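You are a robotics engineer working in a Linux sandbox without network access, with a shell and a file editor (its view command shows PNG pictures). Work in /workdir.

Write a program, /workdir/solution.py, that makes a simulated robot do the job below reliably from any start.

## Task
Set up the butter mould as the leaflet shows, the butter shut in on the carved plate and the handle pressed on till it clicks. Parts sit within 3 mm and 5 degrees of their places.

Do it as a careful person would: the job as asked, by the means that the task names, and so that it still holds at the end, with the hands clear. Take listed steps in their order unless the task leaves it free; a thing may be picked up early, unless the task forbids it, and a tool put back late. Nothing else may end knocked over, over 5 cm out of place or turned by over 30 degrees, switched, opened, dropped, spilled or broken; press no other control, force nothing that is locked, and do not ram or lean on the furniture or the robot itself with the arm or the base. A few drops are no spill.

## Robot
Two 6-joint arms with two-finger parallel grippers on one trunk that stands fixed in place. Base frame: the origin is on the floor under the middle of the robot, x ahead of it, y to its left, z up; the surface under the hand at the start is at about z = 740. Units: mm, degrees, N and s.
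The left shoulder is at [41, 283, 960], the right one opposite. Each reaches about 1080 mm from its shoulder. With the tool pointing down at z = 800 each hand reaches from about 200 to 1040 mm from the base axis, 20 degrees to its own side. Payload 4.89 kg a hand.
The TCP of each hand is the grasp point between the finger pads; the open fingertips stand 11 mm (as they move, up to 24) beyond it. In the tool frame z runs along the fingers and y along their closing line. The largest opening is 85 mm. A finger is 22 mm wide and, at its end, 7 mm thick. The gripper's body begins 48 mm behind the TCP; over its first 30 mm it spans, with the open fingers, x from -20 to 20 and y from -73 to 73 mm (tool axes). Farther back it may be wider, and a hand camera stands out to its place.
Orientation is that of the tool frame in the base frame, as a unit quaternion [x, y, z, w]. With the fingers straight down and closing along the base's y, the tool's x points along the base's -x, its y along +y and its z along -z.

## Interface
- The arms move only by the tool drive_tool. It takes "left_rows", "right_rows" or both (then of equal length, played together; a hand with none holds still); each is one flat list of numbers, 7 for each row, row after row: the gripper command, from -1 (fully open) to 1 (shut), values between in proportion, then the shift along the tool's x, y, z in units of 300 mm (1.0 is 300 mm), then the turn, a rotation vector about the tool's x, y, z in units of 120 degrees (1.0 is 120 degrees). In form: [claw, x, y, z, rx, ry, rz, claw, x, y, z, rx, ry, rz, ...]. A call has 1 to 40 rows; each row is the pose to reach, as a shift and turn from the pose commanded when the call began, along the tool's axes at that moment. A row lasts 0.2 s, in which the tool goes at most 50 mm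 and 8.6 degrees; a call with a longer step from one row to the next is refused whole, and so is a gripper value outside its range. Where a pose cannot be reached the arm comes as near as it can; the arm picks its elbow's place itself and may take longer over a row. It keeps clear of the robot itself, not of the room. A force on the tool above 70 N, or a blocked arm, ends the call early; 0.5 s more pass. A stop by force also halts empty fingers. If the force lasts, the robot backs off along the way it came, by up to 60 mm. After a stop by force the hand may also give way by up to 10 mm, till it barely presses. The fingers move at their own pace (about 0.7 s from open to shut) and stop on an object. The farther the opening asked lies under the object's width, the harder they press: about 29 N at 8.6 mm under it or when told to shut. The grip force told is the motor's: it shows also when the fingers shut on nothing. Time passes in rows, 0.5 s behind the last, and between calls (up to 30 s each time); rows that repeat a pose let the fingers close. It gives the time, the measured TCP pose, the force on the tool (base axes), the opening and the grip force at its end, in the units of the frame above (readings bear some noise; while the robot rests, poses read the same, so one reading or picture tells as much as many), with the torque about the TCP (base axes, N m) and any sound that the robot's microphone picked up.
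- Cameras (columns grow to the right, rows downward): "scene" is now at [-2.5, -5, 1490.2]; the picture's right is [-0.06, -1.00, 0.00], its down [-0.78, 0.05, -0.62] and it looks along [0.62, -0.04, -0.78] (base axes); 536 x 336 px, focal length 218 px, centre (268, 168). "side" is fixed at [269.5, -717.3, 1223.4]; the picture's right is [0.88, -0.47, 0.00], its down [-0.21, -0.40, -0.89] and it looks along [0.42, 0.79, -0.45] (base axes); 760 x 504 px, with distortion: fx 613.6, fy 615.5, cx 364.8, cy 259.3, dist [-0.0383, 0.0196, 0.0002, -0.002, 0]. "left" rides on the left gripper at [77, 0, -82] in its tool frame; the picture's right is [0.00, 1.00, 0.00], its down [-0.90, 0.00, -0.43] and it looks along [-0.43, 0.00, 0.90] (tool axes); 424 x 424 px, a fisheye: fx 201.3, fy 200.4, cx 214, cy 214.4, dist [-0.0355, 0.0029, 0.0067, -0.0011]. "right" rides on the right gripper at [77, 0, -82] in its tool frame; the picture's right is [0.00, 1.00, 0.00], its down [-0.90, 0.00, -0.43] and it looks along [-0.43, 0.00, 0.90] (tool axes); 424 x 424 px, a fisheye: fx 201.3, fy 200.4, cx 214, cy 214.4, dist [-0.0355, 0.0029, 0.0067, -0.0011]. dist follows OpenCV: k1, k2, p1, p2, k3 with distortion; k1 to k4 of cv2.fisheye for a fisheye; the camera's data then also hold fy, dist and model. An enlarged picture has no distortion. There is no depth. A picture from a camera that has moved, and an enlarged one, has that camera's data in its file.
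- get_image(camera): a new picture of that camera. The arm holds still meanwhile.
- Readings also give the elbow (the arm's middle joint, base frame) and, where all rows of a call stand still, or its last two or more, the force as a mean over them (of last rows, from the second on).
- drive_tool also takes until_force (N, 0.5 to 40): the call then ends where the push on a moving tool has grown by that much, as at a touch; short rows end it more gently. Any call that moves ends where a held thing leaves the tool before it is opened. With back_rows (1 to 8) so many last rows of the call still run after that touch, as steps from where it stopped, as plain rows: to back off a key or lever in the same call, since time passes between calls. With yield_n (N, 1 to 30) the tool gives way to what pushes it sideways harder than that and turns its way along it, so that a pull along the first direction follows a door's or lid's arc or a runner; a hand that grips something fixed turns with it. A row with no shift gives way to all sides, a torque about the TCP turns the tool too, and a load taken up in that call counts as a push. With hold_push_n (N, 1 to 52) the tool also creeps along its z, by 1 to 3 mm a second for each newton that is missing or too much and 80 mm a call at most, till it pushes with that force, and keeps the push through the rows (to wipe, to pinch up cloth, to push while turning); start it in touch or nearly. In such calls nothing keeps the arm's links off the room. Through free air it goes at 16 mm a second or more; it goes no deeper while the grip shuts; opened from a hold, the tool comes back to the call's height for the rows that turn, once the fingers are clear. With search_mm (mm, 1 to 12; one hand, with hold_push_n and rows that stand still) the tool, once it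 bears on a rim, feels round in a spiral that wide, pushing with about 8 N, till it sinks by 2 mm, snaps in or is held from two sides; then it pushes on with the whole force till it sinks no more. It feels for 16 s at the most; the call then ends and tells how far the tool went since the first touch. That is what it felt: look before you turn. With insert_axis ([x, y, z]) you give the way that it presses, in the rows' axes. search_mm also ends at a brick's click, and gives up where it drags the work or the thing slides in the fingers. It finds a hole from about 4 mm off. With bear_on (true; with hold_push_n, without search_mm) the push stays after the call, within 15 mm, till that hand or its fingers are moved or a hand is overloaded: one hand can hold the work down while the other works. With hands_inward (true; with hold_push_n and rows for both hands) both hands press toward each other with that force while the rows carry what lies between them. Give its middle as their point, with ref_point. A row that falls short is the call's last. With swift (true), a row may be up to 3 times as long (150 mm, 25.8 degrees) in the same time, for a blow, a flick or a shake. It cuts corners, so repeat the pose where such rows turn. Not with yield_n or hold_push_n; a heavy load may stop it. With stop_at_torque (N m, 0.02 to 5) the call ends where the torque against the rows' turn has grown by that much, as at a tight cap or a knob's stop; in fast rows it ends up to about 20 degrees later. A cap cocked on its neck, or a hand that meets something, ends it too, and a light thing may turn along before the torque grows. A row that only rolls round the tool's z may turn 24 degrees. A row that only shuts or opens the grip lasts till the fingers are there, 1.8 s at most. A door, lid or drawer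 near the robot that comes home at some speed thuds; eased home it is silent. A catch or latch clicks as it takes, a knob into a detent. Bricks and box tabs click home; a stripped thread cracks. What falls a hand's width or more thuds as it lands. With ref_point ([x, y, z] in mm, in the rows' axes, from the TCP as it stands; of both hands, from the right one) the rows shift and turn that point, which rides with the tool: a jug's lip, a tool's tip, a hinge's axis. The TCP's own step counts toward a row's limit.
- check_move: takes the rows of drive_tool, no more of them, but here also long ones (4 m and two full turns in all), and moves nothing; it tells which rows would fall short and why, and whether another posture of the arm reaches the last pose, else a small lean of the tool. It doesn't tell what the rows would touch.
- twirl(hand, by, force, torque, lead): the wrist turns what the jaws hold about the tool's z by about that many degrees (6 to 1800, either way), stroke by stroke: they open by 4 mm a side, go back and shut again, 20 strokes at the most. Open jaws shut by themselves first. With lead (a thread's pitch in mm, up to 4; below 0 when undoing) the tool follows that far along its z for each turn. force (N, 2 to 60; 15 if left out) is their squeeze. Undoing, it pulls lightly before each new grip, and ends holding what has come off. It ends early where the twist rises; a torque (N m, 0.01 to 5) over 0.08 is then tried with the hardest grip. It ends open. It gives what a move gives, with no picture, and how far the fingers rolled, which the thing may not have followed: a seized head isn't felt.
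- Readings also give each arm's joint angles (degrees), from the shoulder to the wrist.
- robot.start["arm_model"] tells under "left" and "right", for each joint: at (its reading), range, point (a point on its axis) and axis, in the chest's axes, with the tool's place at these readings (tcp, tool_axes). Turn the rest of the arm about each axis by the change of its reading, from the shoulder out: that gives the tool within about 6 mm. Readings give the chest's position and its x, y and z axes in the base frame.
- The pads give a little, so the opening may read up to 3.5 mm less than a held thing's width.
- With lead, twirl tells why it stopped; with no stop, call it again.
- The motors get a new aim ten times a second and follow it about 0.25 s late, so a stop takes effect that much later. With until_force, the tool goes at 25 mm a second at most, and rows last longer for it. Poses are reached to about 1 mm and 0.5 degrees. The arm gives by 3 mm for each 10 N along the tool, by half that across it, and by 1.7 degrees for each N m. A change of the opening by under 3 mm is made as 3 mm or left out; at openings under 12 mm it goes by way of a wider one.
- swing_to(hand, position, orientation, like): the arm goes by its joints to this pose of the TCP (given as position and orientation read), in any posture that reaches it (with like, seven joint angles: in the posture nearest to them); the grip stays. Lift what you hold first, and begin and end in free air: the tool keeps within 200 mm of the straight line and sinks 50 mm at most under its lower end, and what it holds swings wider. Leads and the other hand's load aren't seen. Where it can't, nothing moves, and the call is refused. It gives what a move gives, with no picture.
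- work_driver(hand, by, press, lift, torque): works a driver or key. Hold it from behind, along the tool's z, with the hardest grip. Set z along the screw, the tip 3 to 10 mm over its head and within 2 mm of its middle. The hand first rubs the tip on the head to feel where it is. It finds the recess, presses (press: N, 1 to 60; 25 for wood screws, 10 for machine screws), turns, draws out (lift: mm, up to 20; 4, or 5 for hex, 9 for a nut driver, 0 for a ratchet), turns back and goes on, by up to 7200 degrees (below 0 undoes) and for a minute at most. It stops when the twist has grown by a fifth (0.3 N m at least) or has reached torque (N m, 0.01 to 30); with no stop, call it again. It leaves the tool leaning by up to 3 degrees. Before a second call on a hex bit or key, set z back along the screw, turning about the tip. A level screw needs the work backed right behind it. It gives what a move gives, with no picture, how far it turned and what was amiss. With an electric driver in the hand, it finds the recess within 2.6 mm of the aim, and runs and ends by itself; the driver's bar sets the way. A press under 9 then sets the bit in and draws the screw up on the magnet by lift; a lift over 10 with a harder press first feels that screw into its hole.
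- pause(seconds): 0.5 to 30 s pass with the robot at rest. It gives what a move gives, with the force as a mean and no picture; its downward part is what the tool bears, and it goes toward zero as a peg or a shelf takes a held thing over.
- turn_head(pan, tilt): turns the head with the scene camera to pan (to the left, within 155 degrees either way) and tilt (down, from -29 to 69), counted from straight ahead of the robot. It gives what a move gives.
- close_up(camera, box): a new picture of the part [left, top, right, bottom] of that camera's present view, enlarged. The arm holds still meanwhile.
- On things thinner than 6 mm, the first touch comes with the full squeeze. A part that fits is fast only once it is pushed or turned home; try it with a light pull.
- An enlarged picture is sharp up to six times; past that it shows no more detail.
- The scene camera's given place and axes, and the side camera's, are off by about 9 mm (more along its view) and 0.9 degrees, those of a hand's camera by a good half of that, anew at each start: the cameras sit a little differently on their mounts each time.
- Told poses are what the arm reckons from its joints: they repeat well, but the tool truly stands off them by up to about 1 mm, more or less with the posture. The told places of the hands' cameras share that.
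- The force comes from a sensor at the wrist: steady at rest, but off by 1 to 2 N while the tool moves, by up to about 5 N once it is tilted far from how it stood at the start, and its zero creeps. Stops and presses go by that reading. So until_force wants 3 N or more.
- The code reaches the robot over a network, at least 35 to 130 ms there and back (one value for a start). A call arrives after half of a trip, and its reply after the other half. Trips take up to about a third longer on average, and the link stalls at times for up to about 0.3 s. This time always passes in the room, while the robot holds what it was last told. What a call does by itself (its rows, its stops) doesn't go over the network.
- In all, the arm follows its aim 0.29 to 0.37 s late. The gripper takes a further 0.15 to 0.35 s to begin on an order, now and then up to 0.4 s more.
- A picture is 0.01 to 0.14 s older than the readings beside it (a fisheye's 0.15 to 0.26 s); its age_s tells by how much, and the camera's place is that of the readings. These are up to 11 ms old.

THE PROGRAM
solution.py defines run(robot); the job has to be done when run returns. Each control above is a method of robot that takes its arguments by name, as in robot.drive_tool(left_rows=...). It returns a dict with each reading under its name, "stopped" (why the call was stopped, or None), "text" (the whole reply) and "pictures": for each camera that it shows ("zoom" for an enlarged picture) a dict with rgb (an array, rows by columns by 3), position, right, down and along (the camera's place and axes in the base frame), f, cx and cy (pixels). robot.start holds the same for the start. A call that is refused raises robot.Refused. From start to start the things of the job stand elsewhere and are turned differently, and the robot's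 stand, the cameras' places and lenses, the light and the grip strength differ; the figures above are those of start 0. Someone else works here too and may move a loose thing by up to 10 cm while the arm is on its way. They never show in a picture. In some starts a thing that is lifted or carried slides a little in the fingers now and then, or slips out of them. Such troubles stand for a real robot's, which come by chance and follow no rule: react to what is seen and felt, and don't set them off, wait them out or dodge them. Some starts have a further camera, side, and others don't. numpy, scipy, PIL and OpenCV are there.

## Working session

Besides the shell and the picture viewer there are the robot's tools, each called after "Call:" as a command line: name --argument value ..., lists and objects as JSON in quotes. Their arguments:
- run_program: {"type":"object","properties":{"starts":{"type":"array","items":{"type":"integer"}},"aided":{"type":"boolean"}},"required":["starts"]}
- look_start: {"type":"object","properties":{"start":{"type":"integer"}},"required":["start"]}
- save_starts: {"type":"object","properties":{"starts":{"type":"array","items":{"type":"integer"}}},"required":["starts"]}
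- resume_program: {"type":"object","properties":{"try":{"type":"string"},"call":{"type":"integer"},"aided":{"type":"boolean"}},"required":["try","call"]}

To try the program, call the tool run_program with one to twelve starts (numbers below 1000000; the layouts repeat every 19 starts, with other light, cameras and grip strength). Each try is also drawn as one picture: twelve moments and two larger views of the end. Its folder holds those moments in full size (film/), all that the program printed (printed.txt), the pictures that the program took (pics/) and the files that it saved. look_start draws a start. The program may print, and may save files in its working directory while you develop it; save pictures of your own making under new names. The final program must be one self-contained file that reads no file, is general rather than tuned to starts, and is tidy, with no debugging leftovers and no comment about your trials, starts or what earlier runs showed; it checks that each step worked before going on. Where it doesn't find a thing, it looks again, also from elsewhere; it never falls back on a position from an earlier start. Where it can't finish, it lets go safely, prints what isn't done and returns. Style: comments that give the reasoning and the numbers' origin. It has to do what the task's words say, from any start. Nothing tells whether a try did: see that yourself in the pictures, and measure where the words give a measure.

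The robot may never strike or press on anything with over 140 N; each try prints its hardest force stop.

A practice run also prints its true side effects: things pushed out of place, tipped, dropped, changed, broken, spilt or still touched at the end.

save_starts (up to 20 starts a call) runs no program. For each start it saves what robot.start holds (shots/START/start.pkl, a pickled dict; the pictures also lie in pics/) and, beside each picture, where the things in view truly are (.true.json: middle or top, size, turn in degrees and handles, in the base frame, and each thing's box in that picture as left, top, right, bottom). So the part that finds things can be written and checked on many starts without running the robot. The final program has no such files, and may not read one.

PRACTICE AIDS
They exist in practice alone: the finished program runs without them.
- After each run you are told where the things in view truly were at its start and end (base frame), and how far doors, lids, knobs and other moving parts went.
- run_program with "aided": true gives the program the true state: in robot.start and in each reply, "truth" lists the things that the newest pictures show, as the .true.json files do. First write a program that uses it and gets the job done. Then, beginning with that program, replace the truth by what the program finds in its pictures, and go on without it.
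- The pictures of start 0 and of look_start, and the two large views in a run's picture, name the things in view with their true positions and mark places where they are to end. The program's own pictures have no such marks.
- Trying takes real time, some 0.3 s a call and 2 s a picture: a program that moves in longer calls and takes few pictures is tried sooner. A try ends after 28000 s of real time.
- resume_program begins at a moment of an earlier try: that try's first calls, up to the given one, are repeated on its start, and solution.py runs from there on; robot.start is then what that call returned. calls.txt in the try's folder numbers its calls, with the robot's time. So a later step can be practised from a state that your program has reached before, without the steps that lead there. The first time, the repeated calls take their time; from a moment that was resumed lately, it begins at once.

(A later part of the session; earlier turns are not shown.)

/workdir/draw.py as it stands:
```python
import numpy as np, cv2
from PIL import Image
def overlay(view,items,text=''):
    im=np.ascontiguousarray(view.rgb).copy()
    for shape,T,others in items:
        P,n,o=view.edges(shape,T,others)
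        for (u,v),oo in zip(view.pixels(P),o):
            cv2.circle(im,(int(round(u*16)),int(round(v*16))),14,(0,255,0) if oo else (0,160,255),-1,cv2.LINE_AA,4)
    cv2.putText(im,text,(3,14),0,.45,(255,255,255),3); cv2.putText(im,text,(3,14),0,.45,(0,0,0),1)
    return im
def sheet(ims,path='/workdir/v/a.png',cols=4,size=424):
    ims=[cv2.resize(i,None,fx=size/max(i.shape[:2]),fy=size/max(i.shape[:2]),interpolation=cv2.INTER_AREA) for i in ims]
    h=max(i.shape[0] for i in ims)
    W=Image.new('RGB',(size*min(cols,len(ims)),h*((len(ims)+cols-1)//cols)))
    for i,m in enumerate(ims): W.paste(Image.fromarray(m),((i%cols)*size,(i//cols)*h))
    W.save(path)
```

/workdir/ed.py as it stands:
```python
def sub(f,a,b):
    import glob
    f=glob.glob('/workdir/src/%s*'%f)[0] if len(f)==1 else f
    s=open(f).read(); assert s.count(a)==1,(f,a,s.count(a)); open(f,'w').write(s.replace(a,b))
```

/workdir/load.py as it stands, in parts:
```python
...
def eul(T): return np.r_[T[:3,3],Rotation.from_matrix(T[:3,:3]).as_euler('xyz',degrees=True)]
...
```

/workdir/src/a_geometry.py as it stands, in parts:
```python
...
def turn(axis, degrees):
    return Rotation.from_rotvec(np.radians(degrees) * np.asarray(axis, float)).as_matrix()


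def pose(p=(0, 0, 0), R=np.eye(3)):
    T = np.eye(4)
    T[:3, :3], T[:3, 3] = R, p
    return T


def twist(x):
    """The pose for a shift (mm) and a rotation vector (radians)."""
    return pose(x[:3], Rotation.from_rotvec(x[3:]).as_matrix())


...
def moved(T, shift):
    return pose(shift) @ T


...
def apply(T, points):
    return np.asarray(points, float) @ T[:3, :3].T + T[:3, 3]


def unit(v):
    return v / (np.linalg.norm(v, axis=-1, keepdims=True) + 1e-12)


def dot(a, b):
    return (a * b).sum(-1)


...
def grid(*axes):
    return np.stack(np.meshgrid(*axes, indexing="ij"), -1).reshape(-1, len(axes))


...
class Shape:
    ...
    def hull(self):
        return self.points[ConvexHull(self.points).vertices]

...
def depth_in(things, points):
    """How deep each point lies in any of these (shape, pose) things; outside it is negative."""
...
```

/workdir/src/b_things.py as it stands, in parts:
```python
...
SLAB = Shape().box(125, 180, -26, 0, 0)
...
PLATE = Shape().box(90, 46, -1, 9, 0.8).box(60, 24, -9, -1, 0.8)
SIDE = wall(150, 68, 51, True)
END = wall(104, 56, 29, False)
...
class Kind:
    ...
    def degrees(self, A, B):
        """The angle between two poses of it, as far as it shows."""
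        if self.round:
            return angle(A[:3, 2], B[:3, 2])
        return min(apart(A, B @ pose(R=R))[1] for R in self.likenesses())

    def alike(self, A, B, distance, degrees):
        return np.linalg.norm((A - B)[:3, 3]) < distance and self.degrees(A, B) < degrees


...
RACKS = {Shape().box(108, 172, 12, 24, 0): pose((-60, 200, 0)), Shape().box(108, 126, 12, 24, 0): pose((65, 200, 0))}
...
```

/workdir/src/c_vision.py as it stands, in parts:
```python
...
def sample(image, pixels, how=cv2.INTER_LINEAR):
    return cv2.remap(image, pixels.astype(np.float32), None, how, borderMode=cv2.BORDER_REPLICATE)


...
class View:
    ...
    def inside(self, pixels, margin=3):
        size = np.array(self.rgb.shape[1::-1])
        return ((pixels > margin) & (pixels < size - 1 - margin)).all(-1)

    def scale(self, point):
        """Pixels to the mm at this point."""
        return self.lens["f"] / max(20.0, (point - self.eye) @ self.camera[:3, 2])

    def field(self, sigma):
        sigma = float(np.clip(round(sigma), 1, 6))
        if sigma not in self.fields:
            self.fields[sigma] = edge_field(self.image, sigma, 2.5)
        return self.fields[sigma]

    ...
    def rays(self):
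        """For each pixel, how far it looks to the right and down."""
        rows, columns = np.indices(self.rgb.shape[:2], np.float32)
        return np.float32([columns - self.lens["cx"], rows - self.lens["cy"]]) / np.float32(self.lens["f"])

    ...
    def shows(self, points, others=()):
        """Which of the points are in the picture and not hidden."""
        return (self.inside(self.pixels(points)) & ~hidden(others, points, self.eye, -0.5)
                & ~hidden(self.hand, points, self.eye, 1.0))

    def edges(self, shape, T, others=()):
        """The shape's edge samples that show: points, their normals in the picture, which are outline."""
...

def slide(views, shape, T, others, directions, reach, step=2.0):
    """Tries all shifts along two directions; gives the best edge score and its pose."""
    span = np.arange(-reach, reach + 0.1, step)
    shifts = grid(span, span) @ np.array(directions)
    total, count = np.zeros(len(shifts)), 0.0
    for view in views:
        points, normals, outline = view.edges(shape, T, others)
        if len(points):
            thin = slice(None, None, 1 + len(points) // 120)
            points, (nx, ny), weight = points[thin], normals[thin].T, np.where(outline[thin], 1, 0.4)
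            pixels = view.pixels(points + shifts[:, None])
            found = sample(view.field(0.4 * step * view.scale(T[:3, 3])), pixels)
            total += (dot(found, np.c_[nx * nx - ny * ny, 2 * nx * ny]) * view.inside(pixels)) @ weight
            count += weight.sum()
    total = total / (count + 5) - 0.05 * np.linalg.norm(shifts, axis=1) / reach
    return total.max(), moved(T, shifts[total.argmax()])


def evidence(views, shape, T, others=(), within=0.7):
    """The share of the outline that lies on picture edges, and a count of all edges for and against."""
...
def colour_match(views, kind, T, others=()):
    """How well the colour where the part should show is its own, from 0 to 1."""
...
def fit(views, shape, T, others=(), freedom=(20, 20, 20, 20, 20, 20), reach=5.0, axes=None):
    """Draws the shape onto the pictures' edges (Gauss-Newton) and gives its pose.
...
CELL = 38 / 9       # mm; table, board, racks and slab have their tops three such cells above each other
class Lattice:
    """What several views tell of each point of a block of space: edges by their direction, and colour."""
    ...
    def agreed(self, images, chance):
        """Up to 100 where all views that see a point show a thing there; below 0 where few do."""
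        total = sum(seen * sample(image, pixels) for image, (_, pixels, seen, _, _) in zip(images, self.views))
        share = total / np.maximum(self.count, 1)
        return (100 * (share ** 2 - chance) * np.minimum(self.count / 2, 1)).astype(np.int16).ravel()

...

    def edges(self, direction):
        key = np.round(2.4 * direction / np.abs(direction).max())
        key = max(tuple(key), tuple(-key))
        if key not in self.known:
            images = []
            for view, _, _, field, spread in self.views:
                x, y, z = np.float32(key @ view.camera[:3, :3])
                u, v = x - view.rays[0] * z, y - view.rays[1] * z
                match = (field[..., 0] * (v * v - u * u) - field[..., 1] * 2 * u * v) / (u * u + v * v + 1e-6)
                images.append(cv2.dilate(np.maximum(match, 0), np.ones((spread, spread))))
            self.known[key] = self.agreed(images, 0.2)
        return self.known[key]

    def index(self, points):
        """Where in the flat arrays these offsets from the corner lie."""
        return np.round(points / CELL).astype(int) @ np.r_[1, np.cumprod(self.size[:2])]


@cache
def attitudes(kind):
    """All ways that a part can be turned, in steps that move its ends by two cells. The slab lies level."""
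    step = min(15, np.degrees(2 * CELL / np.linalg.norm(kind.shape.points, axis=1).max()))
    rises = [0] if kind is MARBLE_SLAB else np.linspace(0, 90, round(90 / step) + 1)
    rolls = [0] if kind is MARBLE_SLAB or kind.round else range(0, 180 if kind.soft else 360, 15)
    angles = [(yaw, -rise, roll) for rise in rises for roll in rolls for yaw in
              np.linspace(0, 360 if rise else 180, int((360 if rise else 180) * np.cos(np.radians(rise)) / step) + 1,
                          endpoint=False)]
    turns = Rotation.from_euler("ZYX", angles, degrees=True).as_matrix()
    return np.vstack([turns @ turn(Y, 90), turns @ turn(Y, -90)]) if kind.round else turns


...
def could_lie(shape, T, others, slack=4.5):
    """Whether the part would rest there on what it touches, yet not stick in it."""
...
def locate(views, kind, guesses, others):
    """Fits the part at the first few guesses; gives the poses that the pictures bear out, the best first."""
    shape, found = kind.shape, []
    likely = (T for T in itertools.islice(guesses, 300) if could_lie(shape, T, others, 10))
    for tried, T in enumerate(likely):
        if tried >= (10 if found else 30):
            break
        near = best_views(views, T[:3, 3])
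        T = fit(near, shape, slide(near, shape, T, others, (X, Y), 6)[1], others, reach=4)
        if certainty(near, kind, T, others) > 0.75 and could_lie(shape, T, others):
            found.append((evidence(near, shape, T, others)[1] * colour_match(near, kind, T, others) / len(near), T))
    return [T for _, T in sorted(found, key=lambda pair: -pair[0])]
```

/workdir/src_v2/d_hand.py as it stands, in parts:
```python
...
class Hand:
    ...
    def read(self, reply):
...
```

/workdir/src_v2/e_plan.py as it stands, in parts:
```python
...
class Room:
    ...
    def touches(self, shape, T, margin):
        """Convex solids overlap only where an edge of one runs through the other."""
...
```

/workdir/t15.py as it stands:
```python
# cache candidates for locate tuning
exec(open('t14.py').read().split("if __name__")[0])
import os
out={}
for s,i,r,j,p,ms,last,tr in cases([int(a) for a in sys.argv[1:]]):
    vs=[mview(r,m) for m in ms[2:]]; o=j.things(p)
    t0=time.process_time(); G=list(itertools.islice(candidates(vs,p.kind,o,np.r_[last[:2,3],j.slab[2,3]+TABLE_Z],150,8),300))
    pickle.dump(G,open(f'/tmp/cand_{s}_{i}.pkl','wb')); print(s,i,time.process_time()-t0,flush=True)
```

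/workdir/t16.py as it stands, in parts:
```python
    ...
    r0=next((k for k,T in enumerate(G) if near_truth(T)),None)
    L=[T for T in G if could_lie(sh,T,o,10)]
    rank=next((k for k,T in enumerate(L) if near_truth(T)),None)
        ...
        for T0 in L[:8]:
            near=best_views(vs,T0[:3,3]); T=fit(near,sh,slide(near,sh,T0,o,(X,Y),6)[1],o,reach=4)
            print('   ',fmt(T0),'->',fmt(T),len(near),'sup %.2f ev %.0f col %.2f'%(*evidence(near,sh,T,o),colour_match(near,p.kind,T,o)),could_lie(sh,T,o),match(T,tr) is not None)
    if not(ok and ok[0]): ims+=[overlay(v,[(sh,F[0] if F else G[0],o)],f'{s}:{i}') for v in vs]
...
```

```bash
cd /workdir && cat >> load.py <<'E'
def fmt(T): return 'None' if T is None else '['+' '.join('%.1f'%v for v in eul(T))+']'
E
python3 t16.py; cp v/a.png v/b.png; python3 t16.py 10:3 10:2 -v
```

```text
3 3 short end rank 0 0 ok x 2 s [940.5 -64.8 779.6 -0.2 -1.4 138.8] [([940.0, -65.0, 780.0], 138.0, 180)]
3 1 long side rank 0 0 ok  6 s None [([739.0, 150.0, 786.0], -90.0, 13), ([780.0, 150.0, 775.0], -90.0, 76)]
3 4 short end rank 0 0 ok +x 2 s [919.1 165.4 792.2 0.5 -0.6 -90.1] 
3 2 long side rank 0 0 ok xx 2 s [791.4 48.2 782.3 -62.6 -5.6 -94.8] [([792.0, 49.0, 783.0], -93.0, 90), ([777.0, 150.0, 769.0], -90.0, 90)]
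3 0 carved plate rank 0 0 ok + 1 s [760.6 -298.9 760.2 2.8 -0.4 145.1] 
3 6 presser rank 0 0 ok + 1 s [938.2 -270.8 771.3 -0.6 -0.5 120.1] 
7 3 short end rank 15 14 ok x 3 s [713.6 149.3 780.6 13.6 -0.9 92.0] [([720.0, 150.0, 780.0], -90.0, 0)]
7 1 long side rank 2 2 ok +xx 2 s [656.5 149.8 785.4 -1.8 -0.1 88.1] 
7 4 short end rank 0 0 ok x 2 s [795.7 -26.6 780.5 -164.9 0.0 87.0] [([715.0, 150.0, 780.0], -90.0, 14), ([801.0, -27.0, 780.0], 91.0, 180)]
7 2 long side rank 0 0 ok x+x 2 s [600.5 67.4 809.9 -180.0 -9.7 -89.8] [([601.0, 68.0, 808.0], -90.0, 8), ([655.0, 150.0, 786.0], -90.0, 0)]
7 0 carved plate rank 0 0 ok xxxx 2 s [685.2 -37.5 792.3 1.5 -8.2 -92.9] [([691.0, -37.0, 787.0], 95.0, 0)]
7 6 presser rank 0 0 ok + 2 s [580.9 -254.9 771.6 0.3 -0.9 61.3] 
10 3 short end rank 1 1 ok xx 1 s [729.0 254.2 805.7 55.0 -23.9 -120.1] [([626.0, 120.0, 806.0], -43.0, 0)]
10 1 long side rank 0 0 ok + 2 s [688.3 131.4 764.5 87.7 -4.9 109.1] 
10 4 short end rank 0 0 ok ++ 2 s [611.0 90.8 783.4 -91.6 -0.2 147.7] 
10 2 long side rank 0 0 ok xx 2 s [538.8 248.3 786.6 12.6 0.2 88.4] [([545.0, 248.0, 786.0], -90.0, 0), ([688.0, 131.0, 764.0], -71.0, 88)]
10 0 carved plate rank 2 2 ok ++ 1 s [562.7 -73.9 772.3 11.4 -16.6 49.5] 
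10 6 presser rank 0 0 ok +xxx 1 s [429.8 -45.6 758.9 0.5 0.1 67.6] 
12 3 short end rank 0 0 ok x 2 s [779.4 250.6 787.4 -18.0 -6.3 -89.7] [([779.0, 250.0, 782.0], -90.0, 24)]
12 1 long side rank 2 2 ok +xxxx 2 s [705.1 248.1 785.6 0.5 0.1 89.6] 
12 4 short end rank 0 0 ok +xx 2 s [738.0 210.4 768.5 90.3 -0.3 -90.4] 
12 2 long side rank 0 0 ok +x 2 s [647.4 171.4 805.8 -0.9 -16.7 -87.0] 
12 0 carved plate rank 1 1 ok  4 s None [([641.0, -132.0, 761.0], 71.0, 0)]
12 6 presser rank 0 0 ok + 1 s [835.8 -151.9 770.7 0.1 -1.6 145.5] 
15 3 short end rank 2 2 ok + 2 s [622.9 11.3 805.8 0.3 -0.8 139.4] 
15 1 long side rank 0 None ok  6 s None [([700.0, -12.0, 775.0], -91.0, 123)]
15 4 short end rank 0 0 ok +++x 2 s [678.0 97.0 792.4 -0.0 -0.2 -123.1] 
15 2 long side rank 0 0 ok x 2 s [675.1 183.1 757.8 92.3 -0.1 -0.2] [([536.0, 150.0, 788.0], -90.0, 18), ([700.0, -12.0, 775.0], -91.0, 123)]
15 0 carved plate rank 4 4 ok +x 2 s [467.0 -209.1 752.1 -5.0 -1.6 80.5] 
15 6 presser rank 0 0 ok x 2 s [689.4 -39.6 771.6 -135.6 2.4 88.0] [([574.0, -175.0, 771.0], -178.0, 0)]
10 3 short end rank 1 1 ok xx 2 s [729.0 254.2 805.7 55.0 -23.9 -120.1] [([626.0, 120.0, 806.0], -43.0, 0)]
    [663.0 251.4 774.1 30.0 -8.2 -98.2] -> [663.4 249.5 771.8 33.8 -9.4 -98.6] 3 sup 0.32 ev -45 col 0.60 False False
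    [625.0 120.6 813.7 0.0 -8.2 139.1] -> [624.8 118.2 811.0 0.2 -7.1 139.5] 3 sup 0.49 ev 39 col 0.98 True False
    [739.0 251.4 795.0 45.0 -24.5 -114.1] -> [729.0 254.2 805.7 55.0 -23.9 -120.1] 1 sup 0.61 ev 31 col 1.00 True False
    [701.0 213.4 758.3 90.0 0.0 0.0] -> [700.5 210.2 760.0 93.5 1.4 -0.3] 3 sup 0.38 ev 9 col 0.37 True False
    [692.5 251.4 765.6 -90.0 -8.2 90.0] -> [691.4 251.4 763.5 -91.7 -8.4 90.2] 3 sup 0.36 ev -25 col 0.92 True False
    [743.2 251.4 787.4 60.0 -40.9 -137.6] -> [745.5 247.3 791.2 65.3 -34.5 -141.2] 1 sup 0.55 ev 13 col 1.00 False False
    [747.4 251.4 783.2 90.0 -49.1 -173.8] -> [744.4 245.4 788.4 81.3 -43.9 -166.7] 1 sup 0.56 ev 12 col 1.00 False False
    [760.1 251.4 770.7 45.0 -8.2 -98.2] -> [753.8 243.3 769.8 47.5 -8.3 -95.7] 1 sup 0.42 ev 3 col 0.01 False False
10 2 long side rank 0 0 ok xx 2 s [538.8 248.3 786.6 12.6 0.2 88.4] [([545.0, 248.0, 786.0], -90.0, 0), ([688.0, 131.0, 764.0], -71.0, 88)]
    [540.4 249.5 787.4 15.0 0.0 87.1] -> [538.8 248.3 786.6 12.6 0.2 88.4] 3 sup 0.53 ev 91 col 1.00 True False
    [561.5 232.6 753.4 -90.0 -6.0 -94.4] -> [562.1 232.3 750.2 -94.3 -6.6 -93.1] 3 sup 0.57 ev 17 col 0.88 False False
    [557.2 232.6 766.1 90.0 -6.0 88.5] -> [556.6 232.0 766.7 91.0 -7.3 89.2] 3 sup 0.28 ev -99 col 1.00 True False
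    [679.7 283.2 758.3 90.0 0.0 0.0] -> [675.2 283.5 757.6 93.5 -0.0 -0.1] 3 sup 0.78 ev 78 col 0.38 True False
    [692.4 114.4 768.6 90.0 -18.0 115.9] -> [693.6 112.5 767.1 90.7 -16.7 115.1] 2 sup 0.44 ev 2 col 0.88 False False
    [569.9 249.5 761.7 -105.0 -6.0 -88.5] -> [572.5 248.0 763.0 -101.8 -5.1 -89.2] 3 sup 0.42 ev -10 col 0.99 False False
    [561.5 232.6 753.4 90.0 -6.0 -94.4] -> [562.1 232.3 750.1 85.7 -6.6 -93.2] 3 sup 0.57 ev 17 col 0.87 False False
    [574.1 270.6 766.1 90.0 -6.0 94.4] -> [574.2 270.3 764.1 86.3 -8.0 93.7] 3 sup 0.35 ev -13 col 0.88 False False
```

```bash
cd /workdir && python3 - <<'E'
from ed import sub
sub('c','''def slide(views, shape, T, others, directions, reach, step=2.0):
    """Tries all shifts along two directions; gives the best edge score and its pose."""
    span = np.arange(-reach, reach + 0.1, step)
    shifts = grid(span, span) @ np.array(directions)
    total, count = np.zeros(len(shifts)), 0.0
    for view in views:
        points, normals, outline = view.edges(shape, T, others)
        if len(points):
            thin = slice(None, None, 1 + len(points) // 120)
            points, (nx, ny), weight = points[thin], normals[thin].T, np.where(outline[thin], 1, 0.4)
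            pixels = view.pixels(points + shifts[:, None])
            found = sample(view.field(0.4 * step * view.scale(T[:3, 3])), pixels)
            total += (dot(found, np.c_[nx * nx - ny * ny, 2 * nx * ny]) * view.inside(pixels)) @ weight
            count += weight.sum()
    total = total / (count + 5) - 0.05 * np.linalg.norm(shifts, axis=1) / reach
    return total.max(), moved(T, shifts[total.argmax()])
''','''def edge_scores(views, shape, T, others, moves, sigma):
    """For each small move (shift and rotation vector in base axes), how well the edges match the blurred pictures'."""
    total, count = np.zeros(len(moves)), 0.0
    for view in views:
        points, normals, outline = view.edges(shape, T, others)
        if len(points):
            thin = slice(None, None, 1 + len(points) // 120)
            points, (nx, ny), weight = points[thin], normals[thin].T, np.where(outline[thin], 1, 0.4)
            pixels = view.pixels(points + moves[:, None, :3] + np.cross(moves[:, None, 3:], points - T[:3, 3]))
            found = sample(view.field(sigma * view.scale(T[:3, 3])), pixels)
            total += (dot(found, np.c_[nx * nx - ny * ny, 2 * nx * ny]) * view.inside(pixels)) @ weight
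            count += weight.sum()
    return total / (count + 5)


def slide(views, shape, T, others, directions, reach, step=2.0):
    """Tries all shifts along two directions; gives the best edge score and its pose."""
    span = np.arange(-reach, reach + 0.1, step)
    shifts = grid(span, span) @ np.array(directions)
    scores = edge_scores(views, shape, T, others, np.c_[shifts, 0 * shifts], 0.4 * step)
    scores -= 0.05 * np.linalg.norm(shifts, axis=1) / reach
    return scores.max(), moved(T, shifts[scores.argmax()])


def home_in(views, shape, T, others):
    """Betters a rough pose: tries moves at random, each round about the best of the round before."""
    chance, spread = np.random.default_rng(0), np.diag(np.r_[4, 4, 5, np.radians([8, 8, 8])] ** 2)
    for sigma in (2.0, 1.5, 1.2, 1.0, 0.8):
        moves = chance.multivariate_normal(np.zeros(6), spread, 600)
        best = moves[np.argsort(edge_scores(views, shape, T, others, moves, sigma))[-20:]]
        move, spread = best.mean(0), np.cov(best.T) + 0.1 * spread
        T = pose(T[:3, 3] + move[:3], twist(move)[:3, :3] @ T[:3, :3])
    return T
''')
sub('c','T = fit(near, shape, slide(near, shape, T, others, (X, Y), 6)[1], others, reach=4)','T = fit(near, shape, home_in(near, shape, T, others), others, reach=3)')
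sub('t16.py','T=fit(near,sh,slide(near,sh,T0,o,(X,Y),6)[1],o,reach=4)','T=fit(near,sh,home_in(near,sh,T0,o),o,reach=3)')
E
python3 t16.py
```

```text
3 3 short end rank 0 0 ok ++xx 3 s [939.9 -64.7 780.1 179.7 -0.2 138.4] 
3 1 long side rank 0 0 ok +++ 4 s [737.7 149.0 785.1 -10.3 -0.0 89.8] 
3 4 short end rank 0 0 ok ++x 4 s [919.2 165.3 792.0 0.5 -0.0 -90.1] 
3 2 long side rank 0 0 ok x 5 s [792.7 48.1 779.6 -98.7 1.7 86.3] [([792.0, 49.0, 783.0], -93.0, 90), ([777.0, 150.0, 769.0], -90.0, 90)]
3 0 carved plate rank 0 0 ok +++++ 3 s [760.6 -298.5 761.5 0.3 0.5 145.9] 
3 6 presser rank 0 0 ok ++ 3 s [938.3 -270.7 771.2 -0.3 -0.1 120.0] 
7 3 short end rank 15 14 ok ++x 3 s [719.6 149.7 780.6 0.6 0.2 -90.0] 
7 1 long side rank 2 2 ok +++xx 4 s [654.5 149.9 785.5 0.3 -0.1 89.8] 
7 4 short end rank 0 0 ok ++xxxxx 4 s [800.7 -27.1 780.1 179.7 0.1 90.8] 
7 2 long side rank 0 0 ok +xxx 3 s [601.0 67.7 808.1 -0.1 -8.3 -89.7] 
7 0 carved plate rank 0 0 ok ++++x 3 s [690.7 -37.2 786.7 0.3 0.0 -85.2] 
7 6 presser rank 0 0 ok +++++ 3 s [580.8 -254.5 771.4 -2.0 0.2 60.6] 
10 3 short end rank 1 1 ok + 2 s [625.5 119.9 806.3 0.1 0.1 137.0] 
10 1 long side rank 0 0 ok ++++++x 4 s [688.5 131.5 764.6 88.5 -4.8 109.0] 
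10 4 short end rank 0 0 ok +++++ 4 s [611.1 90.7 783.3 -91.1 -0.1 147.7] 
10 2 long side rank 0 0 ok +x 3 s [544.9 248.3 785.6 0.7 0.0 89.9] 
10 0 carved plate rank 2 2 ok x+++x+xx+ 3 s [564.7 -77.1 776.7 -169.0 -12.2 46.8] [([564.0, -75.0, 769.0], 47.0, 17)]
10 6 presser rank 0 0 ok ++++ 3 s [429.8 -45.6 758.9 0.4 0.1 67.6] 
12 3 short end rank 0 0 ok ++++ 4 s [778.9 249.5 781.9 24.4 0.1 90.0] 
12 1 long side rank 2 2 ok ++x+xx 4 s [705.3 248.2 785.6 0.2 0.0 89.6] 
12 4 short end rank 0 0 ok +++++++++ 4 s [737.8 210.4 768.9 -89.9 -0.1 89.7] 
12 2 long side rank 0 0 ok ++xxx 4 s [647.7 171.7 804.2 -0.9 -15.4 -87.0] 
12 0 carved plate rank 1 1 ok ++++ 3 s [639.7 -130.4 761.3 -1.1 -0.2 70.8] 
12 6 presser rank 0 0 ok +++x 3 s [835.6 -151.9 771.2 0.2 0.6 -34.8] 
15 3 short end rank 2 2 ok + 3 s [622.8 11.3 806.2 -0.1 -0.1 139.4] 
15 1 long side rank 0 None ok  11 s None [([700.0, -12.0, 775.0], -91.0, 123)]
15 4 short end rank 0 0 ok +++++++++ 4 s [677.9 97.0 792.6 -0.0 0.4 -123.1] 
15 2 long side rank 0 0 ok xxx 4 s [527.4 149.6 786.2 -4.0 -0.1 89.9] [([536.0, 150.0, 788.0], -90.0, 18), ([700.0, -12.0, 775.0], -91.0, 123)]
15 0 carved plate rank 4 4 ok ++ 3 s [467.2 -209.1 751.8 -7.5 -1.1 80.3] 
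15 6 presser rank 0 0 ok ++ 3 s [574.1 -174.7 771.3 -0.1 -0.4 -178.4] 
```

```bash
cd /workdir && python3 t16.py 3:2 10:0 15:1 15:2 -v
```

```text
3 2 long side rank 0 0 ok x 4 s [792.7 48.1 779.6 -98.7 1.7 86.3] [([792.0, 49.0, 783.0], -93.0, 90), ([777.0, 150.0, 769.0], -90.0, 90)]
    [794.9 48.8 779.2 -90.0 -6.0 -94.4] -> [792.6 48.0 782.2 -88.8 -2.7 -93.3] 3 sup 0.96 ev 482 col 1.00 False True
    [790.7 48.8 782.3 -60.0 -6.0 -94.4] -> [792.6 48.1 782.2 -88.8 -2.7 -93.3] 3 sup 0.96 ev 484 col 1.00 False True
    [794.9 48.8 779.2 90.0 -6.0 -94.4] -> [792.6 48.0 782.2 91.0 -2.6 -93.5] 3 sup 0.71 ev 240 col 0.97 False True
    [794.9 48.8 769.0 90.0 -18.0 91.5] -> [792.6 48.0 782.2 88.8 2.7 86.6] 3 sup 0.97 ev 485 col 1.00 False True
    [794.9 48.8 775.0 -120.0 -0.0 87.1] -> [792.6 48.1 782.0 -91.5 2.6 86.3] 3 sup 0.72 ev 240 col 0.97 False True
    [794.9 48.8 776.7 60.0 -12.0 96.0] -> [792.7 48.2 781.9 88.7 2.6 86.6] 3 sup 0.96 ev 470 col 1.00 False True
    [773.8 137.5 774.2 90.0 -12.0 -96.0] -> [773.9 140.0 776.5 92.1 -6.3 -93.6] 3 sup 0.35 ev -54 col 0.99 False False
    [731.5 129.1 821.4 15.0 -78.0 83.1] -> [729.2 131.1 825.5 -81.7 -85.8 174.8] 2 sup 0.40 ev -9 col 0.96 True False
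10 0 carved plate rank 2 2 ok x+++x+xx+ 3 s [564.7 -77.1 776.7 -169.0 -12.2 46.8] [([564.0, -75.0, 769.0], 47.0, 17)]
    [561.9 -77.0 781.6 -165.0 -20.0 50.0] -> [564.7 -77.1 776.7 -168.9 -12.3 46.8] 3 sup 0.82 ev 241 col 1.00 True False
    [566.1 -77.0 767.9 -165.0 0.0 47.4] -> [564.7 -77.1 776.7 -169.0 -12.2 46.8] 3 sup 0.82 ev 245 col 1.00 True False
    [561.9 -72.8 774.3 15.0 -20.0 50.0] -> [564.7 -74.8 768.9 10.7 -12.1 46.8] 3 sup 0.99 ev 242 col 1.00 True True
    [566.1 -77.0 765.1 15.0 0.0 47.4] -> [564.8 -74.8 768.9 10.7 -12.2 46.8] 3 sup 0.99 ev 242 col 1.00 True True
    [570.3 -77.0 759.3 0.0 -20.0 50.0] -> [564.8 -74.8 768.9 10.8 -12.2 46.8] 3 sup 0.99 ev 241 col 1.00 True True
    [570.3 -77.0 766.3 -30.0 -20.0 50.0] -> [565.1 -74.7 765.5 -1.8 -11.8 46.3] 3 sup 0.64 ev 106 col 0.99 True True
    [566.1 -81.3 776.2 -135.0 -20.0 40.0] -> [564.8 -77.4 777.9 -165.7 -12.3 46.7] 3 sup 0.70 ev 180 col 1.00 True False
    [561.9 -72.8 772.8 150.0 -20.0 50.0] -> [564.3 -77.2 777.9 -174.8 -11.8 46.7] 3 sup 0.65 ev 161 col 1.00 False False
15 1 long side rank 0 None ok  12 s None [([700.0, -12.0, 775.0], -91.0, 123)]
    [702.3 -12.3 769.4 60.0 -6.0 -94.4] -> [699.2 -12.3 775.2 56.8 -0.1 -90.9] 3 sup 0.75 ev 298 col 0.96 False False
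    [706.5 -12.3 761.8 -105.0 -6.0 -94.4] -> [699.2 -12.3 775.3 -123.2 -0.1 -90.9] 3 sup 0.95 ev 500 col 0.97 False True
    [706.5 -3.8 768.3 135.0 0.0 98.7] -> [699.2 -12.3 775.3 123.2 0.1 89.1] 3 sup 0.95 ev 500 col 0.97 False True
    [634.7 -25.0 774.5 105.0 -6.0 153.4] -> [634.1 -25.1 775.3 101.1 -3.6 147.8] 3 sup 0.39 ev -23 col 0.45 True False
    [596.7 8.8 767.0 105.0 0.0 0.0] -> [594.9 4.5 774.3 90.3 -8.5 -0.4] 3 sup 0.55 ev 56 col 0.13 True False
    [698.1 8.8 774.7 -60.0 0.0 81.3] -> [696.8 9.1 781.2 -55.9 -0.5 89.4] 3 sup 0.41 ev 3 col 0.92 False False
    [706.5 -16.5 775.6 -45.0 -6.0 94.4] -> [699.2 -12.3 775.2 -56.8 0.1 89.1] 3 sup 0.75 ev 299 col 0.96 False False
    [634.7 -25.0 779.7 -75.0 0.0 151.0] -> [632.8 -24.4 781.9 -69.2 3.9 148.6] 3 sup 0.33 ev -81 col 0.52 False False
15 2 long side rank 0 0 ok xxx 4 s [527.4 149.6 786.2 -4.0 -0.1 89.9] [([536.0, 150.0, 788.0], -90.0, 18), ([700.0, -12.0, 775.0], -91.0, 123)]
    [527.3 154.1 789.6 0.0 -12.0 90.0] -> [527.4 149.6 786.2 -4.0 -0.1 89.9] 3 sup 0.69 ev 211 col 0.98 True False
    [527.3 145.7 796.3 0.0 -18.0 -91.5] -> [526.6 145.3 794.8 4.2 -10.1 -91.0] 3 sup 0.54 ev 95 col 0.97 False False
    [556.9 133.0 766.2 -90.0 -6.0 88.5] -> [557.6 134.2 772.8 -98.7 -6.9 90.4] 3 sup 0.46 ev 13 col 0.99 True False
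    [556.9 133.0 766.2 90.0 -6.0 88.5] -> [557.4 133.7 775.4 75.8 -4.9 90.2] 3 sup 0.44 ev -5 col 0.96 True False
    [527.3 158.4 789.6 180.0 -12.0 90.0] -> [528.5 159.8 778.0 175.4 -20.7 92.0] 3 sup 0.69 ev 143 col 0.98 False False
    [645.5 158.4 758.4 90.0 0.0 87.1] -> [640.7 160.8 762.2 94.3 1.6 87.8] 3 sup 0.45 ev 36 col 0.40 True False
    [556.9 166.8 766.2 90.0 -6.0 -88.5] -> [557.5 164.9 771.0 94.8 -7.0 -90.6] 3 sup 0.50 ev 35 col 0.99 True False
    [527.3 141.5 796.3 -180.0 -18.0 -91.5] -> [526.7 134.0 794.3 -175.3 -27.6 -92.4] 3 sup 0.55 ev 72 col 0.92 False False
```

View /workdir/v/a.png

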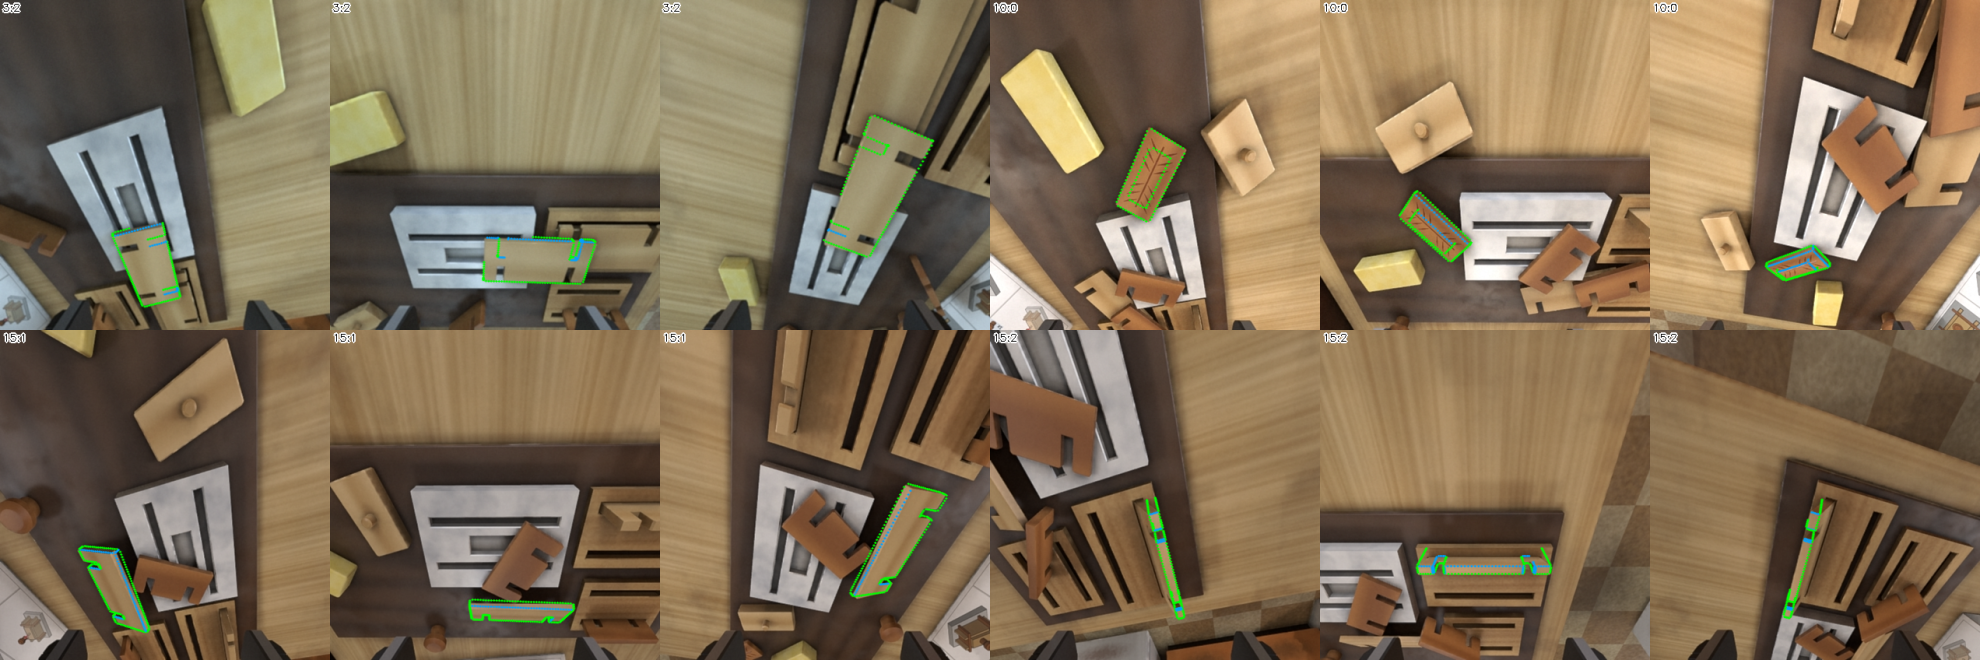

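```bash
cd /workdir
python3 - <<'E'
from ed import sub
import re
s=open('src/c_vision.py').read()
a=s.index('@cache\ndef attitudes'); 
s=s[:a]+'''@cache
def attitudes(kind, tilt):
    """The ways that a part can be turned up to this tilt, in steps that move its ends by two cells."""
    step = min(15, np.degrees(2 * CELL / np.linalg.norm(kind.shape.points, axis=1).max()))
    angles = [(yaw, -rise, roll) for rise in np.linspace(0, 90, round(90 / step) + 1)
              for roll in ([0] if kind.round else range(0, 360, 15))
              for yaw in np.arange(0, 360 if rise else 180, step / max(np.cos(np.radians(rise)), 0.01))]
    turns = Rotation.from_euler("ZYX", angles, degrees=True).as_matrix()
    if kind.round:
        return np.vstack([turns @ turn(Y, 90), turns @ turn(Y, -90)])
    return turns[turns[:, 2, 2] > np.cos(np.radians(tilt)) - 1e-6]


def candidates(views, kind, others, foot, radius, levels=1, tilt=180):
    """Rough poses of a part, the likeliest first. Its lowest point is within the radius of the foot,
    on that level or one of the next higher ones."""
    shape, turns = kind.shape, attitudes(kind, tilt)
    half, span = int(np.linalg.norm(shape.points, axis=1).max() / CELL) + 1, 2 * int(radius / CELL) + 1
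    width, height = span + 2 * half, int(np.ptp(turns[:, 2] @ shape.hull.T, axis=1).max() / CELL) + 2
    corner = foot - CELL * (width // 2) * (X + Y)
    lattice = Lattice(views, others, corner, (width, width, 3 * levels + height))
    colour, eye = lattice.colour(kind.colour), unit(np.mean([view.eye for view in views], 0) - foot)
    # Each sample stands for about 7 mm of edge, and the colour counts as much as 140 mm of it.
    samples = shape.samples[np.diff(np.cumsum(shape.lengths) // 7, prepend=0) > 0]
    points, along, n1, n2 = (samples[:, i:i + 3] for i in (0, 3, 6, 9))
    directions, which = np.unique(np.round(along, 3), axis=0, return_inverse=True)
    core, found = shape.core[np.linspace(0, len(shape.core) - 1, 20).astype(int)], []
    for R in turns:
        f1, f2 = n1 @ (eye @ R), n2 @ (eye @ R)
        shown = (np.maximum(f1, f2) > 0.1) & (np.abs(along @ (eye @ R)) < 0.95)
        shown &= (samples[:, 13] == 0) | (np.minimum(f1, f2) < 0.1)
        middle = np.array([half * CELL, half * CELL, -(shape.hull @ R[2]).min()])
        edges = lattice.edges(directions @ R.T)
        score = np.zeros((levels, span * width), np.int16)
        for channel, at in zip([edges[i] for i in which[shown]] + [colour] * len(core),
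                               lattice.index(np.vstack([points[shown], core]) @ R.T + middle)):
            score += channel[at:at + 3 * levels * width ** 2].reshape(levels, -1)[:, :span * width]
        score = score.reshape(levels, span, width)[..., :span]
        level, y, x = np.unravel_index(score.argmax(), score.shape)
        found.append((score[level, y, x], pose(corner + middle + CELL * np.array([x, y, 3 * level]), R)))
    taken = []
    for _, T in sorted(found, key=lambda pair: -pair[0]):
        if not any(kind.alike(T, U, 12, 20) for U in taken):
            taken.append(T)
            yield T


def sticks_in(shape, T, others, slack=4.5):
    """Whether the part would run through something. Walls and plate do sink into slab and racks."""
    solid = [thing for thing in others if shape not in (PLATE, SIDE, END) or thing[0] not in (SLAB, *RACKS)]
    return (np.mean(depth_in(solid, apply(T, shape.core)) > slack / 2) > 0.08
            or depth_in(solid, apply(T, shape.points)).max() > slack)


def would_rest(shape, T, others, slack=4.5):
    """Whether the part's centre of mass is over what it touches."""
    points, centre = apply(T, shape.points), apply(T, shape.core.mean(0))
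    touching = points[depth_in(others, points) > -slack, :2].astype(np.float32)
    return len(touching) > 0 and cv2.pointPolygonTest(cv2.convexHull(touching), centre[:2], True) > -slack


def best_views(views, point, count=3):
    """The views that show this point largest."""
    showing = [view for view in views if view.inside(view.pixels(point), 25) and view.shows(point[None])[0]]
    return sorted(showing, key=lambda view: -view.scale(point))[:count]


def locate(views, kind, guesses, others):
    """Fits the part at the first guesses; gives the poses that the pictures bear out, the best first."""
    shape, found = kind.shape, []
    for tried, T in enumerate(T for T in itertools.islice(guesses, 300) if not sticks_in(shape, T, others, 10)):
        if tried >= (16 if found else 40):
            break
        near = best_views(views, T[:3, 3])
        T = fit(near, shape, home_in(near, shape, T, others), others, reach=3)
        (share, count), colour = evidence(near, shape, T, others), colour_match(near, kind, T, others)
        if share + 0.3 * colour > 0.75 and not sticks_in(shape, T, others):
            # It may lean on something that has itself been moved, so a want of support is no veto.
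            found.append((count * share * colour * (1 if would_rest(shape, T, others) else 0.6), T))
    ranked = [T for _, T in sorted(found, key=lambda pair: -pair[0])]
    return [T for i, T in enumerate(ranked) if all(np.linalg.norm((T - U)[:3, 3]) > 20 for U in ranked[:i])]
'''
a=s.index('    def edges(self, direction):'); b=s.index('    def index(self')
s=s[:a]+'''    def edges(self, directions):
        """For each direction, the edges that run about that way."""
        keys = np.round(2.4 * directions / np.abs(directions).max(1, keepdims=True)).astype(int)
        keys = [max(tuple(a), tuple(b)) for a, b in zip(keys.tolist(), (-keys).tolist())]
        for key in set(keys) - set(self.known):
            images = []
            for view, _, _, field, spread in self.views:
                x, y, z = np.float32(key @ view.camera[:3, :3])
                u, v = x - view.rays[0] * z, y - view.rays[1] * z
                match = (field[..., 0] * (v * v - u * u) - field[..., 1] * 2 * u * v) / (u * u + v * v + 1e-6)
                images.append(cv2.dilate(np.maximum(match, 0), np.ones((spread, spread))))
            self.known[key] = self.agreed(images, 0.2)
        return [self.known[key] for key in keys]

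'''+s[b:]
s=s.replace("return np.round(points / CELL).astype(int) @ np.r_[1, np.cumprod(self.size[:2])]","return (np.round(points / CELL).astype(int) @ (1, self.size[0], self.size[0] * self.size[1])).tolist()")
open('src/c_vision.py','w').write(s)
sub('t16.py',"L=[T for T in G if could_lie(sh,T,o,10)]","L=[T for T in G if not sticks_in(sh,T,o,10)]")
sub('t16.py',"could_lie(sh,T,o)","sticks_in(sh,T,o),would_rest(sh,T,o)")
E
python3 t16.py | cut -c1-200; python3 t15.py 10
```

```text
3 3 short end rank 0 0 ok +x 5 s [939.9 -64.7 780.0 179.7 -0.2 138.4] 
3 1 long side rank 0 0 ok ++ 8 s [780.6 149.2 774.7 75.8 0.0 -90.1] 
3 4 short end rank 0 0 ok +x 6 s [919.2 165.3 792.0 0.5 -0.0 -90.1] 
3 2 long side rank 0 0 ok +x 6 s [792.6 48.0 782.2 88.8 2.7 86.6] 
3 0 carved plate rank 0 0 ok + 6 s [760.6 -298.5 761.5 0.3 0.5 145.9] 
3 6 presser rank 0 0 ok + 5 s [938.2 -270.7 771.2 0.4 0.2 -60.0] 
7 3 short end rank 15 14 ok +x 7 s [719.6 149.7 780.6 0.6 0.2 -90.0] 
7 1 long side rank 2 2 ok +xx 7 s [654.5 149.9 785.5 0.3 -0.1 89.8] 
7 4 short end rank 0 0 ok ++ 6 s [800.7 -27.1 780.1 179.7 0.1 90.8] 
7 2 long side rank 0 0 ok +x 3 s [601.0 67.7 808.1 -0.1 -8.3 -89.7] 
7 0 carved plate rank 0 0 ok +x 5 s [690.7 -37.2 786.7 0.3 0.0 -85.2] 
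7 6 presser rank 0 0 ok + 6 s [580.8 -254.5 771.4 -2.0 0.2 60.6] 
10 3 short end rank 1 1 ok +xx 4 s [625.5 119.9 806.3 0.1 0.1 137.0] 
10 1 long side rank 0 0 ok +xx 6 s [688.5 131.5 764.6 88.5 -4.8 109.0] 
10 4 short end rank 0 0 ok ++ 6 s [611.0 90.8 783.4 -91.7 -0.2 147.7] 
10 2 long side rank 0 0 ok +x 5 s [544.9 248.3 785.6 0.7 0.0 89.9] 
10 0 carved plate rank 2 2 ok + 5 s [564.8 -74.8 768.9 10.6 -12.1 46.8] 
10 6 presser rank 0 0 ok +x 5 s [429.8 -45.6 758.9 0.4 0.1 67.6] 
12 3 short end rank 0 0 ok + 7 s [778.9 249.5 781.9 24.4 0.1 90.0] 
12 1 long side rank 2 2 ok +xx 8 s [705.3 248.2 785.6 0.2 0.0 89.6] 
12 4 short end rank 0 0 ok ++ 6 s [737.8 210.4 768.9 -89.9 -0.1 89.7] 
12 2 long side rank 0 0 ok +xx 7 s [647.7 171.7 804.2 -0.9 -15.4 -87.0] 
12 0 carved plate rank 1 1 ok + 6 s [639.7 -130.4 761.3 -1.1 -0.2 70.8] 
12 6 presser rank 0 0 ok + 5 s [835.6 -151.9 771.2 0.2 0.6 -34.8] 
15 3 short end rank 2 2 ok + 5 s [622.8 11.3 806.1 0.1 0.1 -40.6] 
15 1 long side rank 0 0 ok +xx 5 s [699.2 -12.3 775.3 123.2 0.1 89.1] 
15 4 short end rank 0 0 ok ++x 7 s [677.9 97.0 792.6 -0.0 0.4 -123.1] 
15 2 long side rank 0 0 ok xxxxx 6 s [527.4 149.6 786.2 -4.0 -0.1 89.9] [([536.0, 150.0, 788.0], -90.0, 18), ([700.0, -12.0, 775.0], -91.0, 123)]
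15 0 carved plate rank 4 4 ok + 4 s [467.1 -209.1 751.8 7.5 1.1 -99.7] 
15 6 presser rank 0 0 ok +x 4 s [574.1 -174.7 771.3 -0.1 -0.4 -178.4] 
10 3 13.907113306
10 1 25.780021778
10 4 13.860228937999999
10 2 30.815174270999997
10 0 12.440371209999995
10 6 10.725395108
```

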